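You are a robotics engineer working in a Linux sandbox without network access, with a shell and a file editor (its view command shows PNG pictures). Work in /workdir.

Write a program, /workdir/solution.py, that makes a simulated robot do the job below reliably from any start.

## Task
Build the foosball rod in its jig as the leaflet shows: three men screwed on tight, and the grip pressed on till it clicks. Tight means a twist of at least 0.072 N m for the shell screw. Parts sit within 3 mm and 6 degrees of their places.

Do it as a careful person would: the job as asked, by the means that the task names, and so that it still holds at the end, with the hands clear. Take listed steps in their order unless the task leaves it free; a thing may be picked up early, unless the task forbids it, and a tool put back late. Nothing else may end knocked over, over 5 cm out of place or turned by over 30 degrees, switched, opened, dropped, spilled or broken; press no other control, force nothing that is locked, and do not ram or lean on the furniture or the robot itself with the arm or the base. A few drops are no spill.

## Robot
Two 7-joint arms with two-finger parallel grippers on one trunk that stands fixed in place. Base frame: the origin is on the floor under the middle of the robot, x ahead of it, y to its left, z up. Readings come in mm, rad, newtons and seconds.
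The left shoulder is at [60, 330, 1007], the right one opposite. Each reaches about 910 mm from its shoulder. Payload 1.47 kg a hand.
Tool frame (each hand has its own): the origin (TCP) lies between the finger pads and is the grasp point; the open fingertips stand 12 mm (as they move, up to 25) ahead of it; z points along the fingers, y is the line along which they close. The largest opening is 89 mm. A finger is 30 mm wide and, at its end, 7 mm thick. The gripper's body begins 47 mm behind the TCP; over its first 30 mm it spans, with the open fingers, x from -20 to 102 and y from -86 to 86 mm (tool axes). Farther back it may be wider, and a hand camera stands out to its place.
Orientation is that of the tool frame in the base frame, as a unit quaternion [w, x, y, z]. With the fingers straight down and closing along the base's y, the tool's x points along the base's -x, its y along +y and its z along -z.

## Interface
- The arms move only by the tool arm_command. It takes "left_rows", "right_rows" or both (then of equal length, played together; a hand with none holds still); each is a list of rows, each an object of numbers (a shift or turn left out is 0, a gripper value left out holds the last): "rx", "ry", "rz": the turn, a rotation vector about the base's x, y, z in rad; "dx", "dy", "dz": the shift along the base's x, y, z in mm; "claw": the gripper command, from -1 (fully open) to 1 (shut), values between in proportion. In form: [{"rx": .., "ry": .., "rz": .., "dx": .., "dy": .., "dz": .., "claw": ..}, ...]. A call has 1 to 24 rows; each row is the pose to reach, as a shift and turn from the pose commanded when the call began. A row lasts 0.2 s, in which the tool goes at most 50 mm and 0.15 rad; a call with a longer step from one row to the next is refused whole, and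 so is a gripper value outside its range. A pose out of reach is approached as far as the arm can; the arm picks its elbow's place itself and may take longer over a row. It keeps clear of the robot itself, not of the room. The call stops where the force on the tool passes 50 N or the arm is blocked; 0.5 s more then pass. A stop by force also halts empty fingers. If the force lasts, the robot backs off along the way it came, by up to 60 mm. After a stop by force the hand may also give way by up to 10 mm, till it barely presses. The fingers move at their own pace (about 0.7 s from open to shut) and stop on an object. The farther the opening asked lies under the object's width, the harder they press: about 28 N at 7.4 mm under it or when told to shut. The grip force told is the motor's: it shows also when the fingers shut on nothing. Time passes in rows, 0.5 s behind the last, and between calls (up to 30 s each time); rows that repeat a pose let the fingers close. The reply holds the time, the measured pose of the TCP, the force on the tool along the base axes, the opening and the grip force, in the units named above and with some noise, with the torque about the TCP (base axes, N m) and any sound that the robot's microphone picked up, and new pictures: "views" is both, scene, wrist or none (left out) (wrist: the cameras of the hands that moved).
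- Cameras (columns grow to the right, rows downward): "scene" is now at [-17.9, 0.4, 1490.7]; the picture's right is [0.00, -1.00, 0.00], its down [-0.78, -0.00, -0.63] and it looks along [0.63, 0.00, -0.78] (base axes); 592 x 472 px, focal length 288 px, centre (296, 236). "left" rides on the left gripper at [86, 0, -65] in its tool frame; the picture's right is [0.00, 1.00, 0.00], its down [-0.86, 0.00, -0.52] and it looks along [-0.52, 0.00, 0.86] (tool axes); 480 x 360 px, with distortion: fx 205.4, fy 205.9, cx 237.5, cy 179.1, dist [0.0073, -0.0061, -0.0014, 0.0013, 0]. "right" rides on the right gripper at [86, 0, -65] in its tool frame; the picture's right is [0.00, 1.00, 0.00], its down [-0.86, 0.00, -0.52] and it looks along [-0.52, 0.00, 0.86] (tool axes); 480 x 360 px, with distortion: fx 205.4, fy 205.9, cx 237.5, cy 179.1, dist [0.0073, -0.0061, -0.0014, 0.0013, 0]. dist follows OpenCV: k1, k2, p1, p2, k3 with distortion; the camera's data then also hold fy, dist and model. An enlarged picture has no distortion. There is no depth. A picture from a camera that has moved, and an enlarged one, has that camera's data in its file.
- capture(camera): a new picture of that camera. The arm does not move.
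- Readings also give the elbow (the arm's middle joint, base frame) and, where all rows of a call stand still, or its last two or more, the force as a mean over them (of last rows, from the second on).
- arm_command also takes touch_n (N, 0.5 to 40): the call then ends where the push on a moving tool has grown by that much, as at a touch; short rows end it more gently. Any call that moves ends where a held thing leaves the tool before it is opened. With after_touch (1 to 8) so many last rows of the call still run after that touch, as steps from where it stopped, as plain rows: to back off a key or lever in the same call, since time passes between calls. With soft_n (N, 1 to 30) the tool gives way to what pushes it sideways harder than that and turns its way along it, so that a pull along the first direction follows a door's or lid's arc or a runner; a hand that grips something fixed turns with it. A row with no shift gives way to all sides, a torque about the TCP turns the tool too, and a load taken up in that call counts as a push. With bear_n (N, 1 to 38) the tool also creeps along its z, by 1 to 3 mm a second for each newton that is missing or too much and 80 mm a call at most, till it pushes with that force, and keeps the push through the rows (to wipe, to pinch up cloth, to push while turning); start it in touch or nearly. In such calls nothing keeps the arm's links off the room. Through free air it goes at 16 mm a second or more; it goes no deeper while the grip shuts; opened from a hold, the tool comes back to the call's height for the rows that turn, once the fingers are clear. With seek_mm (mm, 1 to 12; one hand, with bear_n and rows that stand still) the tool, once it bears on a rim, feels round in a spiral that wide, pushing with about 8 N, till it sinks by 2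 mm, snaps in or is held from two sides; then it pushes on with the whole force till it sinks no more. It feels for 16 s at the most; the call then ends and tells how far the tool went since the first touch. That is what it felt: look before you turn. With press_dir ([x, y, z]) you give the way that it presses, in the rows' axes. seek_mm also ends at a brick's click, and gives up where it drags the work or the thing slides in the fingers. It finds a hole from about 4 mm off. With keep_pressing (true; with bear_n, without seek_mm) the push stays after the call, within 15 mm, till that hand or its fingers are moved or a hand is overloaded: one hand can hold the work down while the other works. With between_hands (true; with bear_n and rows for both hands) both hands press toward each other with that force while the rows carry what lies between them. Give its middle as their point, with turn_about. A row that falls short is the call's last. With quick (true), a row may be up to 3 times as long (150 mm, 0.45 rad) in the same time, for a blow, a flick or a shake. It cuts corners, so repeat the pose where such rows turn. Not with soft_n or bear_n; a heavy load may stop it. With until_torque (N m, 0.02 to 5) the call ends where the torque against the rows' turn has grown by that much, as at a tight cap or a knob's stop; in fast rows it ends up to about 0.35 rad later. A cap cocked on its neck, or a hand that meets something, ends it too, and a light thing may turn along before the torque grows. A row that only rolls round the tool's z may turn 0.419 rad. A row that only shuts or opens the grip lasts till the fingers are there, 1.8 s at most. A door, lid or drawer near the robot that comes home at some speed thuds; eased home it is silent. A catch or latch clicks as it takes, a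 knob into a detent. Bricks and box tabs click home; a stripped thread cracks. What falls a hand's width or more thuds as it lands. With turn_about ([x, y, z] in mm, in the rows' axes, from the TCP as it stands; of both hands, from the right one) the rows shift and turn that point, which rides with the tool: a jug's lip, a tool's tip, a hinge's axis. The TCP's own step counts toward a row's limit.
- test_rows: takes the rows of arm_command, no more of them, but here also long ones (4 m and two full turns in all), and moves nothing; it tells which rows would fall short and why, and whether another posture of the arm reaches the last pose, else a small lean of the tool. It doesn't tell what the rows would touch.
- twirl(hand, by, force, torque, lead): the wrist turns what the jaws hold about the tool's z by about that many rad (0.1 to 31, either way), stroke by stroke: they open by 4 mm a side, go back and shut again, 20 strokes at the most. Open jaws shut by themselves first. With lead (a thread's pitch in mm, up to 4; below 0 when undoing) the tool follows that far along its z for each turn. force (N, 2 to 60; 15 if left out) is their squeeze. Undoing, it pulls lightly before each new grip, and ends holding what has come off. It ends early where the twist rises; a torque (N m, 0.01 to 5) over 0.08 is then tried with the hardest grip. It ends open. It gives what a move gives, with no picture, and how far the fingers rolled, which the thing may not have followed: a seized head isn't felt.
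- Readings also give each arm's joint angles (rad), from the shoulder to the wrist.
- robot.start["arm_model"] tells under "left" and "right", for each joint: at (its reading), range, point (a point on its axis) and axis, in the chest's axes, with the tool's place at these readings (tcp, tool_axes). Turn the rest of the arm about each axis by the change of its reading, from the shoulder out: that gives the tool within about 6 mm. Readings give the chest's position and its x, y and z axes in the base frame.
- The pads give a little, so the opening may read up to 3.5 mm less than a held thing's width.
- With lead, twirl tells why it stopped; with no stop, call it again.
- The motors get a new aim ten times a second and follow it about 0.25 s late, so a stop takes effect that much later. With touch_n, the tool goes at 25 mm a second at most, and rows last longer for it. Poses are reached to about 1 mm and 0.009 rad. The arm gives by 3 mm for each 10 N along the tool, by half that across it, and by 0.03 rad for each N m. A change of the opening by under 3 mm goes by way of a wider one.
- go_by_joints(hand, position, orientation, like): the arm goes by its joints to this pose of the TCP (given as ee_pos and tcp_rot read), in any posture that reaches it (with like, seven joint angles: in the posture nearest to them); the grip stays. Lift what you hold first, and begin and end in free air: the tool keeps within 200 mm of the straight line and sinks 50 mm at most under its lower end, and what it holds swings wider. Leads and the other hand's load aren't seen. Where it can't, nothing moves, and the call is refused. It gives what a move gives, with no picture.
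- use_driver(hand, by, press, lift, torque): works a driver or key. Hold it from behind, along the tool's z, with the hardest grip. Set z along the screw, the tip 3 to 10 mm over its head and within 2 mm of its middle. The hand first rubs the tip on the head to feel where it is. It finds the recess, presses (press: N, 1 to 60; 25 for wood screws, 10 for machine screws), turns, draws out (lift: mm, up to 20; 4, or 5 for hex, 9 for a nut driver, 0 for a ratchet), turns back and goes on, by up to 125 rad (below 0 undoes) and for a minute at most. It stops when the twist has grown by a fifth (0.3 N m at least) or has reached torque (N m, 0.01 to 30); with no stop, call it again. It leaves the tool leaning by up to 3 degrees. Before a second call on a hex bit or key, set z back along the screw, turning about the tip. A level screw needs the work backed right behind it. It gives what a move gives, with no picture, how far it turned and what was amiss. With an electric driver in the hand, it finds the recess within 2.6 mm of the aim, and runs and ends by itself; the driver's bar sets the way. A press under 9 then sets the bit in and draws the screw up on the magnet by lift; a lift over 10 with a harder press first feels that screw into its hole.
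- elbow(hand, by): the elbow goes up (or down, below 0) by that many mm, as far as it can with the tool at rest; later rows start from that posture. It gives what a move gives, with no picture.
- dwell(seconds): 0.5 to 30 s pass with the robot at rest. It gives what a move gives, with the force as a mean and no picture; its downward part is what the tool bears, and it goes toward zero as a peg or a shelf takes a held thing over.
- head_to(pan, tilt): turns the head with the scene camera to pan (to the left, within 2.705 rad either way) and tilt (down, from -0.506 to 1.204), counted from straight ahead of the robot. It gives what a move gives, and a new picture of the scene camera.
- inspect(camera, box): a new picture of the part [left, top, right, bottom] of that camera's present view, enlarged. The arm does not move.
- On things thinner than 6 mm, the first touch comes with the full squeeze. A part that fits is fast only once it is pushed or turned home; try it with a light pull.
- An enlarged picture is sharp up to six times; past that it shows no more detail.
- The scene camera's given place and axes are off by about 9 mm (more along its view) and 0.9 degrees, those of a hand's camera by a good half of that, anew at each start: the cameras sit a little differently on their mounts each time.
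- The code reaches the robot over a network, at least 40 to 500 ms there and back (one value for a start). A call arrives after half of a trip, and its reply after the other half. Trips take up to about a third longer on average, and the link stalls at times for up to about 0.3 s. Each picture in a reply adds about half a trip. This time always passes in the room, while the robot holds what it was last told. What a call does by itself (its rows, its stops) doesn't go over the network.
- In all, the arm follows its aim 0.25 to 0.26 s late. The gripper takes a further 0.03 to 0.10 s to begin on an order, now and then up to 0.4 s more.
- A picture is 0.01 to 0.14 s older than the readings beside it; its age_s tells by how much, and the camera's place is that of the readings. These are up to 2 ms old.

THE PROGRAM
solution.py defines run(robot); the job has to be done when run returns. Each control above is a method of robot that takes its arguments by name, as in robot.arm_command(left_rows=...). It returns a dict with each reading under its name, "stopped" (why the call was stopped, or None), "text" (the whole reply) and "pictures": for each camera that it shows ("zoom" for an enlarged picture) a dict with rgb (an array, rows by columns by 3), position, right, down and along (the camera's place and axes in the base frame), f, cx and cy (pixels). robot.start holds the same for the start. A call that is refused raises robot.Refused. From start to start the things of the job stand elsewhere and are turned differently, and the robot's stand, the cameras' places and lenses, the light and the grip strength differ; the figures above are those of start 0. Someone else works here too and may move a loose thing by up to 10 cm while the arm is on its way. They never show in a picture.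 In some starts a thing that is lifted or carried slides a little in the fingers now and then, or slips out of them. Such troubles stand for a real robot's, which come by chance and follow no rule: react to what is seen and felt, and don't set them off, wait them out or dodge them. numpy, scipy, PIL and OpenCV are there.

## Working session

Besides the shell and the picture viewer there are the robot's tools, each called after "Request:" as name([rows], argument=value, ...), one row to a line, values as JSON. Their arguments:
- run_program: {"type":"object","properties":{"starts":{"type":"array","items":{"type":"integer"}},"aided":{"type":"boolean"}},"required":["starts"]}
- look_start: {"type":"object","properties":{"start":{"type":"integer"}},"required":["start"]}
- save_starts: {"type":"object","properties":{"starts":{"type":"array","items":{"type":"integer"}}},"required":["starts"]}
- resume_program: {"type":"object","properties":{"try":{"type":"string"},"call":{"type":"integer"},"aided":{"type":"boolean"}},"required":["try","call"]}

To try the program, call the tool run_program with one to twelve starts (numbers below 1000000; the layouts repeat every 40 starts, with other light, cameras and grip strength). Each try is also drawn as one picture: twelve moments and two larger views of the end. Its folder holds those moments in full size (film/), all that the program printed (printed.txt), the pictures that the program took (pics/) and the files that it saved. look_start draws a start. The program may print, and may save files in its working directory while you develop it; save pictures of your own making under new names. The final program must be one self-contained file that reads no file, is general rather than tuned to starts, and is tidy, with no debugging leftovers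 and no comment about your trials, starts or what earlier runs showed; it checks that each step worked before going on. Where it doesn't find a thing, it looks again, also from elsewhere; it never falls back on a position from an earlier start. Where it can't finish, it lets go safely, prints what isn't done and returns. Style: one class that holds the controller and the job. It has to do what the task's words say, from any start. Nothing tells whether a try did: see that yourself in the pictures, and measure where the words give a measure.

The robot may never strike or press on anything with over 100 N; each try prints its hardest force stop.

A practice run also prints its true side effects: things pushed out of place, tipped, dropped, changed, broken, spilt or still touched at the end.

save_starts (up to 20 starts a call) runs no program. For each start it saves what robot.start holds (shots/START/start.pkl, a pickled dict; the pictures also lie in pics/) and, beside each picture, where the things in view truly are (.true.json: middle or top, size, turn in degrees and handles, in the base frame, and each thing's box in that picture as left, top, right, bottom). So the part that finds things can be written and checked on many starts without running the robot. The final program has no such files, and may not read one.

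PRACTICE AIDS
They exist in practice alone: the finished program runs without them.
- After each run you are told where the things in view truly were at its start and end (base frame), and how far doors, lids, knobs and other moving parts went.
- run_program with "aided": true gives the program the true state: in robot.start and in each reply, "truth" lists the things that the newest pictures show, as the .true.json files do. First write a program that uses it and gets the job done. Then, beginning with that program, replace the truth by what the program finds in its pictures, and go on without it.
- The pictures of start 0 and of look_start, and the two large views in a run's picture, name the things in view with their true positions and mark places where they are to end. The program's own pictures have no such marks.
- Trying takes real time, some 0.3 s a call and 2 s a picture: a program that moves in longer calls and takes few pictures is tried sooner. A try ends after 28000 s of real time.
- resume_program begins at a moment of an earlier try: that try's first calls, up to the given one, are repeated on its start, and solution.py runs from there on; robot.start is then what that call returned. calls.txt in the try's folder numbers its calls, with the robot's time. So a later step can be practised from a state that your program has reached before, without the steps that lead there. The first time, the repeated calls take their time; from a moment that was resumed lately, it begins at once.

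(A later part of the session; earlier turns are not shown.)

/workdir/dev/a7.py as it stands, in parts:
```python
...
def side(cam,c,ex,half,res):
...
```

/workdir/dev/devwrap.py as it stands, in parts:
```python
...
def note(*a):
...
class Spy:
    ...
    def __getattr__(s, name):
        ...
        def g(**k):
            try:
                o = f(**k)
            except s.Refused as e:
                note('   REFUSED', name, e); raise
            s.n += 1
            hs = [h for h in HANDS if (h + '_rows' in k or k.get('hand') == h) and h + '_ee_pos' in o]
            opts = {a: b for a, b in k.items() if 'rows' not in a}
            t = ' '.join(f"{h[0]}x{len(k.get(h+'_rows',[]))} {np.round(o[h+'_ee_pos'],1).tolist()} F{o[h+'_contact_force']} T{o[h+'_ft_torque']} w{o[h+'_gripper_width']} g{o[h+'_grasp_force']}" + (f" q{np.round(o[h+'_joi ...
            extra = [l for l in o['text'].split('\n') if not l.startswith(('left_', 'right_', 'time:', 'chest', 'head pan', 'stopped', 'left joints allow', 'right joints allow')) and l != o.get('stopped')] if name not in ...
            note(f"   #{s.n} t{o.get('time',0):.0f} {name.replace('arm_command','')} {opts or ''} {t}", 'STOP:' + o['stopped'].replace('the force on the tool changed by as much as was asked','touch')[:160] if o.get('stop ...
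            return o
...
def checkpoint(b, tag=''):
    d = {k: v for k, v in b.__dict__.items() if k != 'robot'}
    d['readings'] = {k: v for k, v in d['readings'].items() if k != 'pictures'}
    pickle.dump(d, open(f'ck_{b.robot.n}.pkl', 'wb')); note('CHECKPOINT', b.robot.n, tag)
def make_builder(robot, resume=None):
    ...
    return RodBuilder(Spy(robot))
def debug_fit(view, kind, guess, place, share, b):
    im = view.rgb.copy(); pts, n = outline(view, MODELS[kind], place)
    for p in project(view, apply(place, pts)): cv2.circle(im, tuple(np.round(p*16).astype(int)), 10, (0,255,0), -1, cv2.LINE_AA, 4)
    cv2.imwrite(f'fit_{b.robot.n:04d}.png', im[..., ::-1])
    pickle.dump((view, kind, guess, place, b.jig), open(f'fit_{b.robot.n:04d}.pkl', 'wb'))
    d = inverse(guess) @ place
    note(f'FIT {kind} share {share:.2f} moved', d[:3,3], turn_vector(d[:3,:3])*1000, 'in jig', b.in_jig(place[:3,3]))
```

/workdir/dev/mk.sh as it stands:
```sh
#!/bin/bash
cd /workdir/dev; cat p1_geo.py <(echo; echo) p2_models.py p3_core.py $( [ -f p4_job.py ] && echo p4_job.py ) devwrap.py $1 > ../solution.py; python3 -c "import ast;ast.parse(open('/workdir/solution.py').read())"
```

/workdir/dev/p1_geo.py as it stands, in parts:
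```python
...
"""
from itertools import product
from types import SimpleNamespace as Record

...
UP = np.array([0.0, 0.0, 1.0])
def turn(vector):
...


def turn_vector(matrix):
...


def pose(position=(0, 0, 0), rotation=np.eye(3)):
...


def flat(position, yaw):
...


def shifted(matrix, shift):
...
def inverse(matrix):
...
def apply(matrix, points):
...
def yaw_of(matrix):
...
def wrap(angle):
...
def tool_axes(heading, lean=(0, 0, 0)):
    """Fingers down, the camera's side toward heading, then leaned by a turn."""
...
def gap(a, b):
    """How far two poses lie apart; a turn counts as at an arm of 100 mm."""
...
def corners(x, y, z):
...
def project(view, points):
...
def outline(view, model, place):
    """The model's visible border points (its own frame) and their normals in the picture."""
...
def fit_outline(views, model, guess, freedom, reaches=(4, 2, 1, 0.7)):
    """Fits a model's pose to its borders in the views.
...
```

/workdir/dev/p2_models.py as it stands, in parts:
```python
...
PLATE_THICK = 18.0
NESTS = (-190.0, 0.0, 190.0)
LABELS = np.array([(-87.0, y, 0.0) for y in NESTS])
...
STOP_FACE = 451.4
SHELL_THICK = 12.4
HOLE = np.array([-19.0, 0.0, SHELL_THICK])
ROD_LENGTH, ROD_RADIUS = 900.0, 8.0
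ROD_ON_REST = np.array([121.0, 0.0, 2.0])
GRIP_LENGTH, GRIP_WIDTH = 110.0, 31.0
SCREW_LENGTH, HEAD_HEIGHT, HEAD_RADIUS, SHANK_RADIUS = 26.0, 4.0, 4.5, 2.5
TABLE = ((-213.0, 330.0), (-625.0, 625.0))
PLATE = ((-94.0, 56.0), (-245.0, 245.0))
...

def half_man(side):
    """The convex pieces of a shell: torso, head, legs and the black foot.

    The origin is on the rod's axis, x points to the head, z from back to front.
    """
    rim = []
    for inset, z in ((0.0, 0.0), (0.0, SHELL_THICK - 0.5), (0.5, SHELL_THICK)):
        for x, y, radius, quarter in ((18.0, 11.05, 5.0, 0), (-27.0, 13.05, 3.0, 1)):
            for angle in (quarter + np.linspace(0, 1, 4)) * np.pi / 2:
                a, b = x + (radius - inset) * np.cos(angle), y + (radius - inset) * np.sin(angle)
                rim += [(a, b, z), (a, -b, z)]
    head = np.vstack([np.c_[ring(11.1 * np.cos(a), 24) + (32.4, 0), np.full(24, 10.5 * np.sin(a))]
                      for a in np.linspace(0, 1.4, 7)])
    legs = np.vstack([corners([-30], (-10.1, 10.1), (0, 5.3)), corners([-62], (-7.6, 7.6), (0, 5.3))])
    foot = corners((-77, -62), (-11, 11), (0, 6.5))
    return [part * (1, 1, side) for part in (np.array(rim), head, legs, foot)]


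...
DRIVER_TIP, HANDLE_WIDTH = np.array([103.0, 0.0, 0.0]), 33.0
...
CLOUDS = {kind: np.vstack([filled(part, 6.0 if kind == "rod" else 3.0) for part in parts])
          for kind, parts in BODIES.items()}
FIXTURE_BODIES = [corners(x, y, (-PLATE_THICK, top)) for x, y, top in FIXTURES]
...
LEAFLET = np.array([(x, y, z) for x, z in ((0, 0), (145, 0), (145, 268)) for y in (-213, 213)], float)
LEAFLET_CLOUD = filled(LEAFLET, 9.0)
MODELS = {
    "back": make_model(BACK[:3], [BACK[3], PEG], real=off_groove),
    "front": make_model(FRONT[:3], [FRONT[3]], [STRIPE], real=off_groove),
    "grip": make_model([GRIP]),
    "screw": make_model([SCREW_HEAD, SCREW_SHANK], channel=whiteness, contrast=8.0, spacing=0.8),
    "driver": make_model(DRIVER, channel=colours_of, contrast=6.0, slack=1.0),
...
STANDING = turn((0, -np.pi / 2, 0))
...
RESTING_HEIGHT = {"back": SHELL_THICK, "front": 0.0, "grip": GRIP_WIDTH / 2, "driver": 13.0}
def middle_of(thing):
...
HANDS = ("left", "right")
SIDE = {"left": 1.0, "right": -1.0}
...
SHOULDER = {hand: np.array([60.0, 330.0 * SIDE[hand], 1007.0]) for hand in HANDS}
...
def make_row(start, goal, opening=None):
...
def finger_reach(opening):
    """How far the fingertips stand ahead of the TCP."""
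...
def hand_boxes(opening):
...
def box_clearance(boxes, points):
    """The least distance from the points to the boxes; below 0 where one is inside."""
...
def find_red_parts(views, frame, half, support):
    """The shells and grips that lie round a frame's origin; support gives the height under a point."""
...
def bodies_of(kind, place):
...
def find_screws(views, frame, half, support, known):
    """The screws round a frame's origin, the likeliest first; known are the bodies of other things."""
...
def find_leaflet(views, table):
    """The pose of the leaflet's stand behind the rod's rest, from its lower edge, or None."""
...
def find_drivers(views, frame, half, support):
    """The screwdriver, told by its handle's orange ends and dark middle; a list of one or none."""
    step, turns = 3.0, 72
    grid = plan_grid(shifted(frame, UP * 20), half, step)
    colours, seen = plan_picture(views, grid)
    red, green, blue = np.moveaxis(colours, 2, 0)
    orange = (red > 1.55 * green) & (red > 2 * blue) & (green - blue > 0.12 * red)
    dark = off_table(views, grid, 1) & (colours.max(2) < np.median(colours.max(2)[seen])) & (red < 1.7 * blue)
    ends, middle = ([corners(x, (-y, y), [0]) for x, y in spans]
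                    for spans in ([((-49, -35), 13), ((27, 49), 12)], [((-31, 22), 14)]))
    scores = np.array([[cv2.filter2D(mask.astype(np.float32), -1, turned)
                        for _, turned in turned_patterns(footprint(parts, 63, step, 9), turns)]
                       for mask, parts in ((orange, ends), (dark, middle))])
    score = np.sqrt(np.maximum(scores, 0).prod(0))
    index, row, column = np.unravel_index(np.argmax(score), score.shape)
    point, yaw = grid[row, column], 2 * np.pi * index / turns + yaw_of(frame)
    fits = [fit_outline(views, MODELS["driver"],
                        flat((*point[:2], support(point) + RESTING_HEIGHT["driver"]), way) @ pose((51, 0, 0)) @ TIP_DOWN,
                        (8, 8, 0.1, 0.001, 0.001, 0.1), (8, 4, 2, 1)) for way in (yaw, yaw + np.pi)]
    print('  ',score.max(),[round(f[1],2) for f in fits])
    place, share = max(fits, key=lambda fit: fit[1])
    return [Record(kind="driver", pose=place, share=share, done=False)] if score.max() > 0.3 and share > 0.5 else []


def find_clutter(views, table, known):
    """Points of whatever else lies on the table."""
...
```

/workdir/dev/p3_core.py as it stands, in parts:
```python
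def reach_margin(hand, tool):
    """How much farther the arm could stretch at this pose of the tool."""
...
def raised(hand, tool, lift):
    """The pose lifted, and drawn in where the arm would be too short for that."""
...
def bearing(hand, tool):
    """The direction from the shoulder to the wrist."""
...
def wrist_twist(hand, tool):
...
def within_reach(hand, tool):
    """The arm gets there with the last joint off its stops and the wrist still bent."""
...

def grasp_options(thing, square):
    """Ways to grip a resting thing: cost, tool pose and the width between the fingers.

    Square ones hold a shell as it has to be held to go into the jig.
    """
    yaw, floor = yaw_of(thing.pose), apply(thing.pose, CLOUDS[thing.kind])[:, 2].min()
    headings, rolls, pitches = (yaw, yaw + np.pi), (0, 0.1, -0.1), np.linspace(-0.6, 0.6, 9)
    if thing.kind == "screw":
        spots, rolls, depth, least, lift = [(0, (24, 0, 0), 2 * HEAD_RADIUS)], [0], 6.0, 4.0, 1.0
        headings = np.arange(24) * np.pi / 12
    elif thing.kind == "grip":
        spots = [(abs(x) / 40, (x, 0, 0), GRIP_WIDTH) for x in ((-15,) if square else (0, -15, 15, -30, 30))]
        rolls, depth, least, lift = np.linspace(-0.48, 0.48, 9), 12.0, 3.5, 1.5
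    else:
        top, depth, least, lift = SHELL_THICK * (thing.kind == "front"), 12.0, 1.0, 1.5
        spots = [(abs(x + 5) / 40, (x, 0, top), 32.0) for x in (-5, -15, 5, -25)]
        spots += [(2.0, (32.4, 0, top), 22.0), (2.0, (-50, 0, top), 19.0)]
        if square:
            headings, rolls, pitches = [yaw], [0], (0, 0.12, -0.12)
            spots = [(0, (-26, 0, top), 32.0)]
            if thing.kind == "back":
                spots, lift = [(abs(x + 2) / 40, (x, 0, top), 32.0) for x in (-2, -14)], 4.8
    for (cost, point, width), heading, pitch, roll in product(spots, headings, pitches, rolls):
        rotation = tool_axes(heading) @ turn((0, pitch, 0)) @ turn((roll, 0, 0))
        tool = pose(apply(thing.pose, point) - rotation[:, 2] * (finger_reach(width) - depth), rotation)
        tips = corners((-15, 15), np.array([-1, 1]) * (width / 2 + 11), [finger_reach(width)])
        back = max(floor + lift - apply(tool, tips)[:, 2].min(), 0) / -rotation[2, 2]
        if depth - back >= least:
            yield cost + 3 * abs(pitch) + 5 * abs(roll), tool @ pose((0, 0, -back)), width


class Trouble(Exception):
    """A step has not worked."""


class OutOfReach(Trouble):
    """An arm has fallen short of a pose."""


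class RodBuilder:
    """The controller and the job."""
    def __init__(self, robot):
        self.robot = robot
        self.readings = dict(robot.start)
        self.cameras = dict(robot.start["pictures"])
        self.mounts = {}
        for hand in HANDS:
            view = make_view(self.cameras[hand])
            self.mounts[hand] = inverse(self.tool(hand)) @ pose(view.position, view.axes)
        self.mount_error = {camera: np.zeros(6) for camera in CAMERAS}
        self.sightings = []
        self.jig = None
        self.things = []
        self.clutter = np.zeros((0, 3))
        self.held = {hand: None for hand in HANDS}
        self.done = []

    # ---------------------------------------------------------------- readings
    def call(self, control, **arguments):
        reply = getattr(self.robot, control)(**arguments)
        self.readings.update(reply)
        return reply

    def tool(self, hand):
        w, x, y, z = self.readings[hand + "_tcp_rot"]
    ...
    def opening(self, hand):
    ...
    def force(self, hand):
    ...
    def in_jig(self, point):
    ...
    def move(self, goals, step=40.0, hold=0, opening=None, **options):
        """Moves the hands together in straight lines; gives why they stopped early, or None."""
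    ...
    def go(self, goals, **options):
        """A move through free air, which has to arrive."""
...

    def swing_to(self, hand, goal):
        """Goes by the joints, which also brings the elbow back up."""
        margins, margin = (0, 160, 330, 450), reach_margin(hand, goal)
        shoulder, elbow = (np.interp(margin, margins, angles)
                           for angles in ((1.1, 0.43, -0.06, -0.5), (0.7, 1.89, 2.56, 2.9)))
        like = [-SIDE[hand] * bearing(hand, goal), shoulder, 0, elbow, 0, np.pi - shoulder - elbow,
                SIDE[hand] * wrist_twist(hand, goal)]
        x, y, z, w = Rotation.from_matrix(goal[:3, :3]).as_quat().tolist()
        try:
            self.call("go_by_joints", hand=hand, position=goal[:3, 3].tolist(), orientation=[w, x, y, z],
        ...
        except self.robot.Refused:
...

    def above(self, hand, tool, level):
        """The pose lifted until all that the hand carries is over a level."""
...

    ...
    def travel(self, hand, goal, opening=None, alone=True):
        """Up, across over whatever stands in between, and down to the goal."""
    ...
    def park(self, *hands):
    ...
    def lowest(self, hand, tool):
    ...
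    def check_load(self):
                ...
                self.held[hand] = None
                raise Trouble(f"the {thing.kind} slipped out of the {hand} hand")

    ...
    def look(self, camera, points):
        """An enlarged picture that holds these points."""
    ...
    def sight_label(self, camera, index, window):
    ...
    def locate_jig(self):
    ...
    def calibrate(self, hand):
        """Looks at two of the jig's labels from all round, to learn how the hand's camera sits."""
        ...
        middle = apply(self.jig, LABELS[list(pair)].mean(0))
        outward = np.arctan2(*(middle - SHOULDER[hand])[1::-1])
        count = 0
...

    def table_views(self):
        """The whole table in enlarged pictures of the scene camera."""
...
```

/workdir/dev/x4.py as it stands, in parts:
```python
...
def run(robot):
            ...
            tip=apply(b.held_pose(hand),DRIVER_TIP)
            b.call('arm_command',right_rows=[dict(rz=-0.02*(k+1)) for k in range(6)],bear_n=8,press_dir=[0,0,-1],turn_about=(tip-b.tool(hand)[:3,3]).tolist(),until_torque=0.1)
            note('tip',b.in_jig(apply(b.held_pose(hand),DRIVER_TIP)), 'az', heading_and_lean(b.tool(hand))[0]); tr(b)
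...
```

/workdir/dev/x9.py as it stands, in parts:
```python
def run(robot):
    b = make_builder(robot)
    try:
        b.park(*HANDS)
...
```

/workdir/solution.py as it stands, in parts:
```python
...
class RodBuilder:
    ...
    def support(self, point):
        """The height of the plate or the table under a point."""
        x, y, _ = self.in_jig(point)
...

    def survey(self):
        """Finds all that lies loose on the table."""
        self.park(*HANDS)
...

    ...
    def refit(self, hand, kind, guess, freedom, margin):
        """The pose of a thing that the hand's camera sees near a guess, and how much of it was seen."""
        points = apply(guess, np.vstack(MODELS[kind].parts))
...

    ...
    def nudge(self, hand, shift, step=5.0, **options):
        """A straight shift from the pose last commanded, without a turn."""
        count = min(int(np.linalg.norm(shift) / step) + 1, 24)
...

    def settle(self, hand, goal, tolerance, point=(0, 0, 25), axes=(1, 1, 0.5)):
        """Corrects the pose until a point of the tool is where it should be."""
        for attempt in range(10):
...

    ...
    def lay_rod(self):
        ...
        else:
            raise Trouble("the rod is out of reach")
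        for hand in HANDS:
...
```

```bash
cd /workdir/dev; cp p3_core.py p3_old.py; cp p4_job.py p4_old.py; python3 - <<'EOF'
s=open('p2_models.py').read()
s=s.replace("    print('  ',score.max(),[round(f[1],2) for f in fits])\n","")
s=s.replace("score.max() > 0.3 and share > 0.5","score.max() > 0.25 and share > 0.5")
s=s.replace('''GRIP_LENGTH, GRIP_WIDTH = 110.0, 31.0
''','''GRIP_LENGTH, GRIP_WIDTH, GRIP_DEPTH = 110.0, 31.0, 60.0
''')
s=s.replace('''TABLE = ((-213.0''','''TWIST = 0.13  # N m; well over the 0.072 that counts as tight
TABLE = ((-213.0''')
open('p2_models.py','w').write(s)

s=open('p3_core.py').read()
old=s[s.index("def grasp_options"):s.index("class Trouble")]
new='''def grasp_options(thing, square):
    """Ways to grip a resting thing: cost, tool pose and the width between the fingers.

    Square ones hold it as it has to be held to be fitted or used.
    """
    yaw, floor = yaw_of(thing.pose), apply(thing.pose, CLOUDS[thing.kind])[:, 2].min()
    headings, rolls, pitches = (yaw, yaw + np.pi), (0, 0.1, -0.1), np.linspace(-0.6, 0.6, 9)
    depth, least, lift = 12.0, 3.5, 1.5
    if thing.kind == "screw":
        spots, rolls, depth, least, lift = [(0, (24, 0, 0), 2 * HEAD_RADIUS)], [0], 6.0, 4.0, 1.0
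        headings = np.arange(24) * np.pi / 12
    elif thing.kind == "driver":
        spots, rolls = [(0, (-58, 0, 0), HANDLE_WIDTH)], np.linspace(-0.45, 0.45, 7)
        if square:
            headings, pitches = [yaw + np.pi], [-0.2]
    elif thing.kind == "grip":
        spots = [(abs(x + 15) / 40, (x, 0, 0), GRIP_WIDTH) for x in (-15, 0, -30, 15, 30)[:3 if square else 5]]
        rolls = np.linspace(-0.48, 0.48, 9)
        if square:
            headings, pitches = [yaw + np.pi], np.linspace(-0.3, 0.3, 7)
    else:
        top, least = SHELL_THICK * (thing.kind == "front"), 1.0
        spots = [(abs(x + 5) / 40, (x, 0, top), 32.0) for x in (-5, -15, 5, -25)]
        spots += [(2.0, (32.4, 0, top), 22.0), (2.0, (-50, 0, top), 19.0)]
        if square:
            headings, rolls, pitches = [yaw], [0], (0, 0.12, -0.12)
            spots = [(0, (-26, 0, top), 32.0)]
            if thing.kind == "back":
                spots, lift = [(abs(x + 2) / 40, (x, 0, top), 32.0) for x in (-2, -14)], 4.8
    for (cost, point, width), heading, pitch, roll in product(spots, headings, pitches, rolls):
        rotation = tool_axes(heading) @ turn((0, pitch, 0)) @ turn((roll, 0, 0))
        tool = pose(apply(thing.pose, point) - rotation[:, 2] * (finger_reach(width) - depth), rotation)
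        tips = corners((-15, 15), np.array([-1, 1]) * (width / 2 + 11), [finger_reach(width)])
        back = max(floor + lift - apply(tool, tips)[:, 2].min(), 0) / -rotation[2, 2]
        if depth - back >= least:
            yield cost + 3 * abs(pitch) + 5 * abs(roll), tool @ pose((0, 0, -back)), width


def held_as(thing, tool):
    """The thing's pose in the tool's frame; a grip rolls its flats against the pads."""
    in_hand = inverse(tool) @ thing.pose
    if thing.kind in ("grip", "driver"):
        in_hand = in_hand @ pose((0, 0, 0), turn((np.arctan(in_hand[1, 2] / in_hand[1, 1]), 0, 0)))
    return in_hand


def driving_pose(in_hand, tip, azimuth):
    """The tool's pose that holds the screwdriver upright on a point, the fingers pointing to azimuth."""
    x, y, _ = STANDING.T @ in_hand[2, :3]
    rotation = turn(UP * (azimuth - np.arctan2(y, x))) @ STANDING.T
    return pose(tip - rotation @ DRIVER_TIP, rotation) @ inverse(in_hand)


def outward(hand, point):
    return np.arctan2(*(point - SHOULDER[hand])[1::-1])


def driving_span(hand, in_hand, head):
    """How far the hand can circle round a screw to either side."""
    return max((span for span in np.arange(0.5, 1.12, 0.05) if reach_margin(
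        hand, driving_pose(in_hand, head + UP * 10, outward(hand, head) + span)) > 18), default=0.0)


'''
s=s.replace(old,new)
s=s.replace('''        self.done = []
''','''        self.failed_grasps = []
        self.heard = ""
''')
s=s.replace('''        self.readings.update(reply)
        return reply
''','''        self.readings.update(reply)
        self.heard += reply.get("heard", "")
        return reply
''')
old=s[s.index("    def swing_to"):s.index("    def above")]
new='''    def swing_to(self, hand, goal, wrist_bend=None):
        """Goes by the joints, which also brings the elbow back up."""
        margins, margin = (0, 160, 330, 450), reach_margin(hand, goal)
        shoulder, elbow = (np.interp(margin, margins, angles)
                           for angles in ((1.1, 0.43, -0.06, -0.5), (0.7, 1.89, 2.56, 2.9)))
        like = [-SIDE[hand] * bearing(hand, goal), shoulder, 0, elbow, 0,
                wrist_bend or np.pi - shoulder - elbow, SIDE[hand] * wrist_twist(hand, goal)]
        x, y, z, w = Rotation.from_matrix(goal[:3, :3]).as_quat().tolist()
        try:
            self.call("go_by_joints", hand=hand, position=goal[:3, 3].tolist(), orientation=[w, x, y, z],
                      like=[float(angle) for angle in like])
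        except self.robot.Refused:
            pass
        self.check_load()
        if gap(self.tool(hand), goal) > 10:
            self.go({hand: goal})

    def follow(self, hand, poses, **options):
        """Passes through poses that lie no more than a row apart."""
        start = self.tool(hand)
        return self.call("arm_command", **{hand + "_rows": [make_row(start, at) for at in poses]}, **options)["stopped"]

'''
s=s.replace(old,new)
old=s[s.index("        outward = np.arctan2(*(middle"):s.index("    def table_views")]
new='''        heading, count = outward(hand, middle), 0
        for index, (twist, lean, distance) in enumerate((
                (2.3, 0, 240), (0.8, 0.35, 170), (-0.8, -0.35, 260), (-2.3, 0, 170),
                (-1.5, 0.3, 220), (0, 0, 170), (1.5, -0.3, 220))):
            rotation = tool_axes(heading - SIDE[hand] * twist, turn(UP * heading)[:, 0] * lean)
            tool = pose(middle - rotation @ apply(self.mounts[hand], (0, 0, distance)), rotation)
            if within_reach(hand, tool):
                self.travel(hand, tool)
                self.call("dwell", seconds=0.5)
                for label in pair:
                    count += self.sight_label(hand, label, np.interp(count, (0, 1, 4), (35, 22, 8)))
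            if index >= 3 and count >= 7:
                return
        raise Trouble(f"the {hand} camera does not find the jig's labels")

'''
s=s.replace(old,new)
open('p3_core.py','w').write(s)
EOF
cat > p4_job.py <<'EOF'

    # ------------------------------------------------------------ what is where

    def support(self, point):
        """The height of the plate or the table under a point."""
        x, y, _ = self.in_jig(point)
        on_plate = PLATE[0][0] < x < PLATE[0][1] and PLATE[1][0] < y < PLATE[1][1]
        return self.jig[2, 3] - (0 if on_plate else PLATE_THICK)

    def loose(self, kind):
        return [thing for thing in self.things if thing.kind == kind and not thing.done]

    def known_bodies(self):
        return [body for thing in self.things for body in bodies_of(thing.kind, thing.pose)]

    def recognise(self, views, frame, half, covered=()):
        """Adds the things that the views show round a frame's origin and that are not known yet."""
        def add(found):
            self.things += [thing for thing in found if all(
                np.linalg.norm(middle_of(thing) - middle_of(other)) > (9 if other.kind == "screw" else 20)
                for other in self.things)]

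        if not self.loose("driver"):
            add(find_drivers(views, frame, half, self.support))
        add(find_red_parts(views, frame, half, self.support))
        labels = [apply(self.jig, label + corners((-7, 7), (-15, 15), [0])) for label in LABELS]
        add(find_screws(views, frame, half, self.support, self.known_bodies() + labels + list(covered)))

    def survey(self):
        """Finds all that lies loose on the table."""
        self.park(*HANDS)
        views = self.table_views()
        table = shifted(self.jig, -UP * PLATE_THICK)
        self.things = [thing for thing in self.things if thing.done]
        if not any(thing.kind == "rod" for thing in self.things):
            self.things.append(Record(kind="rod", pose=self.jig @ flat(ROD_ON_REST, np.pi / 2), done=False))
        leaflet = find_leaflet(views, table)
        covered = [] if leaflet is None else [apply(leaflet, LEAFLET)]
        self.recognise(views, table @ pose((*np.mean(TABLE, 1), 0)), np.ptp(TABLE, axis=1) / 2, covered)
        fixtures = [apply(self.jig, body) for body in FIXTURE_BODIES]
        self.clutter = find_clutter(views, table, self.known_bodies() + fixtures + covered)
        if leaflet is not None:
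            self.clutter = np.vstack([self.clutter, apply(leaflet, LEAFLET_CLOUD)])

    def find(self, kind):
        """The loose things of a kind. Where none is known, the head looks again, then the hands do."""
        if not self.loose(kind):
            self.survey()
        for x, y in product((100, -110), (160, -160, 450, -450)):
            if self.loose(kind):
                break
            frame = self.jig @ pose((x, y, -PLATE_THICK))
            hand = HANDS[int(frame[1, 3] < 0)]
            for pitch in (0.5, 0.75, 1.0):
                rotation = tool_axes(outward(hand, frame[:3, 3])) @ turn((0, pitch, 0))
                tool = pose(frame[:3, 3] - rotation @ apply(self.mounts[hand], (0, 0, 290)), rotation)
                if within_reach(hand, tool) and self.clearance(tool, 30, self.obstacles()) > 9:
                    self.travel(hand, tool)
                    self.recognise([self.look(hand, apply(frame, corners((-120, 120), (-180, 180), [0])))],
                                   frame, (130, 190))
                    break
        if not self.loose(kind):
            raise Trouble(f"no loose {NAMES[kind]} is to be seen")
        return self.loose(kind)

    def refit(self, hand, kind, guess, freedom, margin):
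        """The pose of a thing that the hand's camera sees near a guess, and how much of it was seen."""
        points = apply(guess, np.vstack(MODELS[kind].parts))
        view = self.look(hand, (points[:, None] + corners(*[(-margin, margin)] * 2, [0])).reshape(-1, 3))
        if self.held[hand] and self.held[hand].kind != kind:
            view.hidden += bodies_of(self.held[hand].kind, self.held_pose(hand))
        reaches = [reach for reach in (16, 8, 4, 2, 1, 0.7) if reach <= margin]
        place, share = fit_outline([view], MODELS[kind], guess, freedom, reaches)
        return Record(pose=place, share=share, view=view)

    # ---------------------------------------------------------------- planning

    def clearance(self, tool, opening, obstacles):
        near = obstacles[np.linalg.norm(obstacles - tool[:3, 3], axis=1) < 260]
        boxes, points = hand_boxes(opening), apply(inverse(tool), near)
        inside = np.all((points > boxes[:, 0].min(0) - 10) & (points < boxes[:, 1].max(0) + 10), 1)
        return box_clearance(boxes, points[inside])

    def plan(self, thing, goals, square=False, hands=HANDS, obstacles=None):
        """The best grasp that lifts a thing from where it rests and sets it at one of the goals, or None."""
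        obstacles, options = self.obstacles(but=thing) if obstacles is None else obstacles, []
        for cost, tool, width in grasp_options(thing, square):
            cost += sum(max(3 - gap(tool, failed) / 50, 1) for failed in self.failed_grasps
                        if np.linalg.norm((tool - failed)[:3, 3]) < 25)
            for hand in hands:
                if within_reach(hand, tool):
                    in_hand = held_as(thing, tool)
                    for extra, goal in goals:
                        end = goal @ inverse(in_hand)
                        if within_reach(hand, end):
                            strain = sum(0.15 * abs(wrist_twist(hand, at)) + max(25 - reach_margin(hand, at), 0) / 25
                                         for at in (tool, end))
                            options.append((cost + extra + strain, hand, tool, width, goal, end))
        best = None
        for cost, hand, tool, width, goal, end in sorted(options, key=lambda option: option[0]):
            if best and cost >= best.cost:
                break
            for play in (14.0, 7.0):
                room = self.clearance(tool, width + play, obstacles)
                total = cost + max(6 - room, 0) / 3 + (14 - play) / 10
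                if room > 0.5 and not (best and total >= best.cost) and (
                        square or self.clearance(end, width + 7, obstacles) > 0.5):
                    best = Record(cost=total, hand=hand, thing=thing, grasp=inverse(thing.pose) @ tool,
                                  width=width, opening=width + play, goal=goal)
        return best

    def free_spots(self, thing):
        """Resting poses with room all round and off the rod's line, those on the plate or nearby first."""
        obstacles = self.obstacles(but=thing)
        height = self.in_jig(thing.pose[:3, 3])[2] + self.jig[2, 3] - self.support(thing.pose[:3, 3])
        spots = [(-58, y + 17 * way, 0, way * np.pi / 2) for y, way in product((-95, 95), (-1, 1))
                 if thing.kind in ("back", "front")]
        yaws = (np.pi / 2,) if thing.kind == "grip" else np.arange(4) * np.pi / 2
        spots += sorted(product(range(-170, 200, 15), range(-570, 600, 30), [-PLATE_THICK], yaws),
                        key=lambda spot: np.linalg.norm(self.in_jig(middle_of(thing)) - spot[:3]))
        trees = {z: cKDTree(obstacles[obstacles[:, 2] > self.jig[2, 3] + z + 1][:, :2]) for z in (0, -PLATE_THICK)}
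        lean = pose((0, 0, 0), turn(-UP * yaw_of(thing.pose)) @ thing.pose[:3, :3] if thing.kind == "screw" else np.eye(3))
        for x, y, z, yaw in spots:
            spot = self.jig @ flat((x, y, z + RESTING_HEIGHT.get(thing.kind, height + PLATE_THICK)), yaw) @ lean
            points = apply(spot, CLOUDS[thing.kind][::7])
            across, along, _ = self.in_jig(points).T
            if (np.abs(across).min() > (45 if z else 30) and across.min() > TABLE[0][0] + 10
                    and np.abs(along).max() < TABLE[1][1] - 15 and trees[z].query(points[:, :2])[0].min() > 14):
                yield spot

    # ---------------------------------------------------------------- handling

    def set_opening(self, opening, *hands):
        self.call("arm_command", **{hand + "_rows": [make_row(pose(), pose(), opening)] for hand in hands})

    def nudge(self, hand, shift, step=5.0, **options):
        """A straight shift from the pose last commanded, without a turn."""
        count = min(int(np.linalg.norm(shift) / step) + 1, 24)
        rows = [make_row(pose(), pose(np.multiply(shift, (i + 1) / count))) for i in range(count)]
        return self.call("arm_command", **{hand + "_rows": rows}, **options)["stopped"]

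    def settle(self, hand, goal, tolerance, point=(0, 0, 25), axes=(1, 1, 0.5)):
        """Corrects the pose until a point of the tool is where it should be."""
        for attempt in range(10):
            tool = self.tool(hand)
            error = apply(goal, point) - apply(tool, point)
            twist = turn_vector(goal[:3, :3] @ tool[:3, :3].T)
            askew = np.abs(twist).max() > 0.007 + 0.001 * attempt
            if np.linalg.norm(error * axes) < tolerance * (1 + attempt / 10) and not askew:
                return
            rotation = turn(0.6 * twist * askew)
            shift = 0.7 * error - (rotation - np.eye(3)) @ tool[:3, :3] @ point
            self.call("arm_command", **{hand + "_rows": [make_row(pose(), pose(shift, rotation))] * 2})

    def pick(self, plan):
        hand, thing = plan.hand, plan.thing
        self.failed_grasps.append(thing.pose @ plan.grasp)
        self.travel(hand, raised(hand, thing.pose @ plan.grasp, 50), plan.opening)
        freedom = (0.3, 6, 6, 0.001, 0.001, 0.001) if thing.kind == "screw" else (6, 6, 0.3, 0.003, 0.003, 0.1)
        seen = self.refit(hand, thing.kind, thing.pose, freedom, 12)
        if seen.share < 0.6:
            raise Trouble(f"the {NAMES[thing.kind]} is not where it was")
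        thing.pose = seen.pose
        tool = thing.pose @ plan.grasp
        self.go({hand: shifted(tool, UP * 18)}, step=20)
        self.settle(hand, shifted(tool, UP * 18), 1.0)
        self.nudge(hand, tool[:3, 3] + UP * 2 - self.tool(hand)[:3, 3], touch_n=4)
        if gap(self.tool(hand), tool) > 5:
            raise Trouble(f"the fingers landed on something at the {NAMES[thing.kind]}")
        self.settle(hand, tool, 0.6, axes=(0.7, 0.7, 1))
        self.set_opening(0, hand)
        if not -3.5 < self.opening(hand) - plan.width < 3:
            raise Trouble(f"the fingers did not get the {NAMES[thing.kind]}")
        self.failed_grasps.pop()
        thing.in_hand = pose(apply(inverse(self.tool(hand)), thing.pose[:3, 3]) * (1, 0, 1), held_as(thing, tool)[:3, :3])
        thing.gripped_width, self.held[hand] = self.opening(hand), thing
        self.nudge(hand, UP * 25, step=10)
        self.check_load()

    def held_pose(self, hand):
        return self.tool(hand) @ self.held[hand].in_hand

    def carry(self, hand, place):
        self.travel(hand, place @ inverse(self.held[hand].in_hand))

    def look_in_hand(self, hand):
        thing = self.held[hand]
        freedom = (1.0, 0.4, 1.0, 0.001, 0.06, 0.06) if thing.kind == "screw" else (3, 0.3, 2, 0.005, 0.1, 0.005)
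        seen = self.refit(hand, thing.kind, self.held_pose(hand), freedom, 8)
        if seen.share < 0.6:
            raise Trouble(f"the {NAMES[thing.kind]} has shifted in the fingers")
        thing.in_hand = inverse(self.tool(hand)) @ seen.pose

    def let_go(self, hand, play=7.0):
        thing = self.held[hand]
        thing.pose, self.held[hand] = self.held_pose(hand), None
        self.set_opening(thing.gripped_width + 1 + play, hand)
        self.nudge(hand, UP * 45, step=10)

    def put_down(self, hand, place):
        thing = self.held[hand]
        self.carry(hand, shifted(place, UP * 12))
        self.nudge(hand, -UP * 18, step=3, touch_n=2.5)
        self.let_go(hand)
        thing.pose = place

    def set_aside(self, things, goals):
        """Moves one of the things to a spot from where it can be taken to one of the goals."""
        plans = []
        for thing in things:
            onward = ((self.plan(Record(kind=thing.kind, pose=spot), goals, True, obstacles=self.obstacles(thing)), spot)
                      for spot in self.free_spots(thing))
            plans.append(self.plan(thing, list(islice(((plan.cost, spot) for plan, spot in onward if plan), 8))))
        plan = cheapest(plans)
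        if plan is None:
            raise Trouble(f"the {NAMES[things[0].kind]} cannot be gripped where it lies")
        self.pick(plan)
        self.put_down(plan.hand, plan.goal)

    def fetch(self, kind, goals):
        """Takes up a part so that it can go to one of the goals, with a change of grip if need be."""
        for _ in range(2):
            plan = cheapest(self.plan(thing, goals, square=True) for thing in self.find(kind))
            if plan:
                self.pick(plan)
                return plan
            self.set_aside(self.loose(kind), goals)
        raise Trouble(f"no {NAMES[kind]} can be taken up")

    def slide_in(self, hand, place, way, rim, point=(0, 0, 0)):
        """Brings the held part to its place along a direction; where it lands on a rim, it feels round."""
        in_hand = self.held[hand].in_hand
        goal = place @ inverse(in_hand)
        self.go({hand: shifted(goal, -way * (rim + 3))}, step=10)
        self.settle(hand, shifted(goal, -way * (rim + 2)), 0.35, apply(in_hand, point), 1 - 0.6 * np.abs(way))
        self.nudge(hand, way * (rim + 4), step=1.5, touch_n=2.5)
        if way @ (goal - self.tool(hand))[:3, 3] > rim - 1.7:
            self.call("arm_command", **{hand + "_rows": [make_row(pose(), pose())] * 2},
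                      bear_n=8, seek_mm=3, press_dir=way.tolist())
        self.check_load()
        return way @ (goal - self.tool(hand))[:3, 3]

    def feel_height(self, hand, point, force, opening=0.0):
        """Lowers the fingertips on a spot; gives how much higher than the point they met something."""
        tool = pose(point + UP * finger_reach(opening), self.tool(hand)[:3, :3])
        tool = shifted(tool, UP * (point[2] - self.lowest(hand, tool) + 0.25))
        self.go({hand: shifted(tool, UP * 16)}, opening=opening, hold=3)
        self.nudge(hand, -UP * 24, step=2, touch_n=force)
        height = self.tool(hand)[2, 3] - tool[2, 3]
        self.nudge(hand, UP * 30, step=15)
        return height

    # ------------------------------------------------------------------ shells

    def home(self, nest):
        return self.jig @ pose((0, nest, SHELL_THICK))

    def seat_shell(self, kind, nest):
        home = self.home(nest)
        hand = self.fetch(kind, [(0, home)]).hand
        shell = self.held[hand]
        self.carry(hand, shifted(home, UP * 30 + self.jig[:3, 1] * 65 * (-np.sign(nest) or SIDE[hand])))
        self.look_in_hand(hand)
        self.go({hand: shifted(home, UP * 30) @ inverse(shell.in_hand)})
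        self.slide_in(hand, home, -UP, 3.5 if kind == "back" else 6.0)
        self.let_go(hand)
        seen = self.refit(hand, kind, home, (2, 2, 2, 0.1, 0.1, 0.05), 8)
        error = inverse(home) @ seen.pose
        if seen.share < 0.6 or np.abs(error[:2, 3]).max() > 2.5 or np.abs(turn_vector(error[:3, :3])).max() > 0.06:
            raise Trouble(f"the {NAMES[kind]} does not lie flat in its place")
        if kind == "front" and self.feel_height(hand, apply(home, (-2, 0, SHELL_THICK)), 10) > 2.0:
            raise Trouble("the front shell does not close on the back shell")
        shell.pose, shell.done = home, True

    # --------------------------------------------------------------------- rod

    def rod_home(self):
        return self.jig @ flat((0, STOP_FACE - ROD_LENGTH / 2, SHELL_THICK), np.pi / 2)

    def goals_of(self, kind):
        if kind == "grip":
            return [(0, self.rod_home() @ pose((-(ROD_LENGTH + GRIP_LENGTH) / 2 - 10, 0, 0)))]
        if kind == "screw":
            return self.screw_goals(NESTS[1])
        return [(0, self.home(nest)) for nest in NESTS]

    def make_room(self):
        """Moves aside what the rod would cover or hem in."""
        rod = apply(self.rod_home(), CLOUDS["rod"])
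        for thing in [thing for kind in ("front", "grip", "screw") for thing in self.loose(kind)]:
            x, y, z = self.in_jig(apply(thing.pose, CLOUDS[thing.kind])).T
            distance = np.abs(x[np.abs(y) < ROD_LENGTH / 2 + 12]).min(initial=99)
            if distance < (32 if z.max() > 2 else 13) or distance < 40 and not self.plan(
                    thing, [(0, thing.pose)], obstacles=np.vstack([self.obstacles(but=thing), rod])):
                self.set_aside([thing], self.goals_of(thing.kind))

    def rod_grasp(self, hand, rod, roll):
        """Where along the rod a hand has most room: its poses where the rod lies and in the jig."""
        obstacles, options = self.obstacles(but=rod), []
        for along in np.arange(310, 391, 10) * SIDE[hand]:
            tools = [place @ pose((along, 0, 0), tool_axes((hand == "right") * np.pi, (-angle, 0, 0)))
                     @ pose((0, 0, 8.5 - finger_reach(2 * ROD_RADIUS)))
                     for place, angle in ((rod.pose, roll), (self.rod_home(), 0))]
            room = min(self.clearance(tools[0], 34, obstacles), self.clearance(tools[1], 26, obstacles))
            if min(reach_margin(hand, tool) for tool in tools) > 15:
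                options.append((min(room, 8) - abs(abs(along) - 340) / 100, tools))
        return max(options, key=lambda option: option[0], default=(None, None))[1]

    def lay_rod(self):
        self.make_room()
        rod, along = self.loose("rod")[0], self.jig[:3, 1]
        for roll in np.arange(0, 0.6, 0.06):
            grasps = {hand: self.rod_grasp(hand, rod, roll) for hand in HANDS}
            if all(grasps.values()):
                break
        else:
            raise Trouble("the rod is out of reach")
        starts, ends = ({hand: grasps[hand][i] for hand in HANDS} for i in (0, 1))

        def both(poses, shift):
            return {hand: shifted(poses[hand], shift) for hand in HANDS}

        for hand in HANDS:
            self.travel(hand, raised(hand, starts[hand], 50), 36, alone=False)
        seen = self.refit("left", "bumper", rod.pose, (8, 2, 0.5, 0.001, 0.001, 0.001), 16)
        if seen.share < 0.5 or gap(seen.pose, rod.pose) > 5:
            raise Trouble("the rod is not where it was")
        self.go(both(starts, UP * 20), step=15, hold=1)
        for hand in HANDS:
            self.settle(hand, shifted(starts[hand], UP * 20), 1.0)
        self.move(starts, step=5, touch_n=5)
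        if any(gap(self.tool(hand), starts[hand]) > 5 for hand in HANDS):
            raise Trouble("the fingers landed on something at the rod")
        for hand in HANDS:
            self.settle(hand, starts[hand], 0.7)
        self.set_opening(0, *HANDS)
        if any(abs(self.opening(hand) - 2 * ROD_RADIUS) > 3 for hand in HANDS):
            raise Trouble("the fingers did not get the rod")
        for hand in HANDS:
            self.held[hand] = Record(kind="rod", pose=rod.pose, in_hand=inverse(self.tool(hand)) @ rod.pose,
                                     gripped_width=self.opening(hand))
        self.go(both(starts, UP * 38), step=10)
        self.go(both(ends, UP * 28 - along * 8), step=15)
        self.go(both(ends, UP * 10 - along * 8), step=8, hold=1)
        if not self.move(both(ends, UP * 10 + along * 20), step=1.5, touch_n=4):
            raise Trouble("the rod does not meet the stop")
        ends = {hand: shifted(ends[hand], along * (along @ (self.tool(hand) - ends[hand])[:3, 3] - 0.4)) for hand in HANDS}
        for hand in HANDS:
            self.settle(hand, shifted(ends[hand], UP * 8), 0.6)
        self.move(both(ends, -UP * 2), step=1.5, touch_n=5)
        self.held = dict.fromkeys(HANDS)
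        self.set_opening(26, *HANDS)
        self.go({hand: shifted(self.tool(hand), UP * 50) for hand in HANDS}, step=15)
        seen = self.refit("left", "bumper", self.rod_home(), (8, 2, 2, 0.001, 0.001, 0.001), 8)
        if seen.share < 0.5 or gap(seen.pose, self.rod_home()) > 4:
            raise Trouble("the rod does not lie in the grooves against the stop")
        rod.pose, rod.done = self.rod_home(), True

    # ------------------------------------------------------------------ screws

    def screw_goals(self, nest):
        hole = apply(self.home(nest), HOLE)
        return [(0, pose(hole - UP * 8, turn(UP * angle) @ STANDING)) for angle in np.arange(12) * np.pi / 6]

    def locate_hole(self, hand, nest):
        """The top of a man's screw hole, as this hand's camera sees it."""
        seen = self.refit(hand, "front", shifted(self.home(nest), UP * 0.7), (1.5, 1.5, 0.05, 0.001, 0.001, 0.02), 6)
        if seen.share < 0.5:
            raise Trouble("the man is not to be seen in his nest")
        return apply(seen.pose, HOLE)

    def insert_screw(self, nest):
        plan = self.fetch("screw", self.screw_goals(nest))
        hand, screw = plan.hand, plan.thing
        self.carry(hand, shifted(plan.goal, UP * 16))
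        self.look_in_hand(hand)
        place = pose(self.locate_hole(hand, nest) - UP * 12, plan.goal[:3, :3])
        if self.slide_in(hand, place, -UP, 12.0) > 7:
            raise Trouble("the screw does not go into its hole")
        self.let_go(hand)
        screw.done = True

    def run_down(self, nest):
        """Turns a screw down to the shell with the fingers."""
        hole = apply(self.home(nest), HOLE)
        tools = {hand: pose(hole + UP * finger_reach(17), tool_axes(outward(hand, hole))) for hand in HANDS}
        hand = max(HANDS, key=lambda hand: reach_margin(hand, tools[hand]))
        self.travel(hand, raised(hand, tools[hand], 35), 30)
        hole = self.locate_hole(hand, nest)
        hole[2] += self.feel_height(hand, hole, 3, opening=17)
        tool = pose(hole + UP * finger_reach(17), tools[hand][:3, :3])
        for clear, by, lead in ((5.0, 30, 0.6), (1.3, 12, 0.01), (1.6, 12, 0.01), (1.3, 12, 0.01)):
            self.go({hand: shifted(tool, UP * 16)}, opening=17, hold=2)
            self.go({hand: shifted(tool, UP * clear)}, step=4)
            self.settle(hand, shifted(tool, UP * clear), 0.35, axes=(1, 1, 1))
            self.call("twirl", hand=hand, by=by, lead=lead)
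            self.nudge(hand, UP * 15)
            self.go({hand: shifted(tool, UP * 20)})
            proud = self.feel_height(hand, hole, 3) - HEAD_HEIGHT
            if proud < 0.5:
                break
        if not -1.5 < proud < 1.2:
            raise Trouble("the screw's head has not come down on the shell")

    def twist_felt(self, hand):
        """The torque that the screw puts up against the screwdriver."""
        values = []
        for _ in range(4):
            self.call("dwell", seconds=0.5)
            arm = (apply(self.held_pose(hand), DRIVER_TIP) - self.tool(hand)[:3, 3]) / 1000
            values.append(self.readings[hand + "_ft_torque"][2] - np.cross(arm, self.force(hand))[2])
        return np.mean(values)

    def turn_screw(self, hand, last):
        """Circles clockwise on the screw up to an azimuth; tells whether it became tight on the way."""
        twist = 0.0
        for _ in range(12):
            tool = self.tool(hand)
            left = wrap(np.arctan2(tool[1, 2], tool[0, 2]) - last)
            if left < 0.05:
                break
            step = 0.04 if twist < 0.05 else 0.02
            angle = min(left, 0.9 if twist < 0.05 else 0.05 + (TWIST - twist) / 0.14)
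            rows = [make_row(pose(), flat((0, 0, 0), -a)) for a in np.linspace(0, angle, min(int(angle / step) + 2, 25))[1:]]
            limit = {"until_torque": 0.1} if twist < 0.05 else {}
            self.call("arm_command", **{hand + "_rows": rows}, bear_n=10, press_dir=[0, 0, -1], keep_pressing=True,
                      turn_about=(apply(self.held_pose(hand), DRIVER_TIP) - tool[:3, 3]).tolist(), **limit)
            self.check_load()
            twist = self.twist_felt(hand)
            if twist > TWIST - 0.01:
                return True
        return False

    def hold_upright(self, hand, head, upright):
        """Swings the screwdriver between lying level and standing high over a screw."""
        heading = outward(hand, head)
        standing = driving_pose(self.held[hand].in_hand, head + UP * 65, heading)
        level = pose(standing[:3, 3] - turn(UP * heading)[:, 0] * 120, tool_axes(heading))
        if upright:
            self.travel(hand, level)
            self.swing_to(hand, standing, wrist_bend=-0.7)
        else:
            self.nudge(hand, UP * 25, step=8)
            self.circle(hand, head + UP * 45, heading)
            self.swing_to(hand, level)

    def circle(self, hand, tip, azimuth):
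        """Brings the upright screwdriver's tip to a point, with the hand going round it."""
        tool, in_hand = self.tool(hand), self.held[hand].in_hand
        start, first = apply(self.held_pose(hand), DRIVER_TIP), np.arctan2(tool[1, 2], tool[0, 2])
        change = wrap(azimuth - first)
        count = min(int(max(abs(change) / 0.1, np.linalg.norm(tip - start) / 15)) + 3, 23)
        self.follow(hand, [driving_pose(in_hand, start + share * (tip - start), first + share * change)
                           for share in np.r_[np.linspace(0, 1, count + 1)[1:], 1]])
        self.check_load()

    def tighten(self, nest):
        driver, head = self.find("driver")[0], apply(self.home(nest), HOLE) + UP * HEAD_HEIGHT
        plans = [plan for plan in (self.plan(driver, [(0, driver.pose)], True, [hand]) for hand in HANDS) if plan]
        for plan in plans:
            plan.span = driving_span(plan.hand, held_as(driver, driver.pose @ plan.grasp), head)
            plan.cost += 40 * max(1.0 - plan.span, 0)
        plan = cheapest(plans)
        if plan is None or plan.span < 0.8:
            raise Trouble("the screwdriver cannot be brought to the screw")
        hand, heading = plan.hand, outward(plan.hand, head)
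        self.pick(plan)
        self.hold_upright(hand, head, True)
        try:
            for _ in range(8):
                self.circle(hand, head + UP * 14, heading + plan.span)
                self.look_in_hand(hand)
                head = self.locate_hole(hand, nest) + UP * HEAD_HEIGHT
                self.circle(hand, head + UP * 4, heading + plan.span)
                self.settle(hand, driving_pose(driver.in_hand, head + UP * 3, heading + plan.span), 0.4,
                            apply(driver.in_hand, DRIVER_TIP))
                self.nudge(hand, -UP * 10, step=1, touch_n=3)
                if self.turn_screw(hand, heading - plan.span):
                    break
                self.nudge(hand, UP * 14)
            else:
                raise Trouble("the screw does not get tight")
        finally:
            if self.held[hand]:
                self.hold_upright(hand, head, False)
        self.put_down(hand, driver.pose)

    # -------------------------------------------------------------------- grip

    def press_grip(self):
        rod = self.rod_home()
        along, mouth = rod[:3, 0], (GRIP_LENGTH / 2, 0, 0)
        for grip in self.find("grip"):
            if grip.pose[:3, 0] @ along < 0:
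                grip.pose = grip.pose @ flat((0, 0, 0), np.pi)
        plan = self.fetch("grip", self.goals_of("grip"))
        hand, grip = plan.hand, plan.thing
        self.carry(hand, plan.goal)
        self.look_in_hand(hand)
        if self.slide_in(hand, plan.goal @ pose((20, 0, 0)), along, 11.0, mouth) > 6:
            raise Trouble("the grip does not go onto the rod")
        self.heard = ""
        self.nudge(hand, along * (GRIP_DEPTH - 14), step=4, touch_n=8)
        for _ in range(8):
            if self.heard or -self.force(hand) @ along > 22:
                break
            self.nudge(hand, along * 3, step=1)
        depth = apply(inverse(rod), apply(self.held_pose(hand), mouth))[0] + ROD_LENGTH / 2
        self.nudge(hand, -along * max(-self.force(hand) @ along, 0) * 0.2)
        self.let_go(hand)
        if not self.heard or depth < GRIP_DEPTH - 5:
            raise Trouble("the grip has not clicked home")
        grip.done = True

    # --------------------------------------------------------------------- job

    def prepare(self):
        self.park(*HANDS)
        self.locate_jig()
        for hand in HANDS:
            self.calibrate(hand)
        self.survey()

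    def free_hands(self):
        """Puts back whatever the hands hold and lifts them clear."""
        for hand in HANDS:
            if self.held[hand]:
                self.put_down(hand, self.held[hand].pose)
            elif self.readings[hand + "_grasp_force"] > 5 and self.opening(hand) > 3:
                self.set_opening(self.opening(hand) + 8, hand)
                self.nudge(hand, UP * 45, step=10)

    def attempt(self, name, step):
        for tries in range(ATTEMPTS):
            try:
                if tries:
                    self.free_hands()
                    if self.jig is not None:
                        self.survey()
                step()
                return True
            except (Trouble, self.robot.Refused) as trouble:
                print(f"{name}: {trouble}")
        return False

    def steps(self):
        right, middle, left = ((name, nest) for name, nest in zip(("right", "middle", "left"), NESTS))
        yield "finding the jig", self.prepare
        for name, nest in (left, middle, right):
            yield f"the {name} back shell", partial(self.seat_shell, "back", nest)
        yield "the rod", self.lay_rod
        for name, nest in (right, middle, left):
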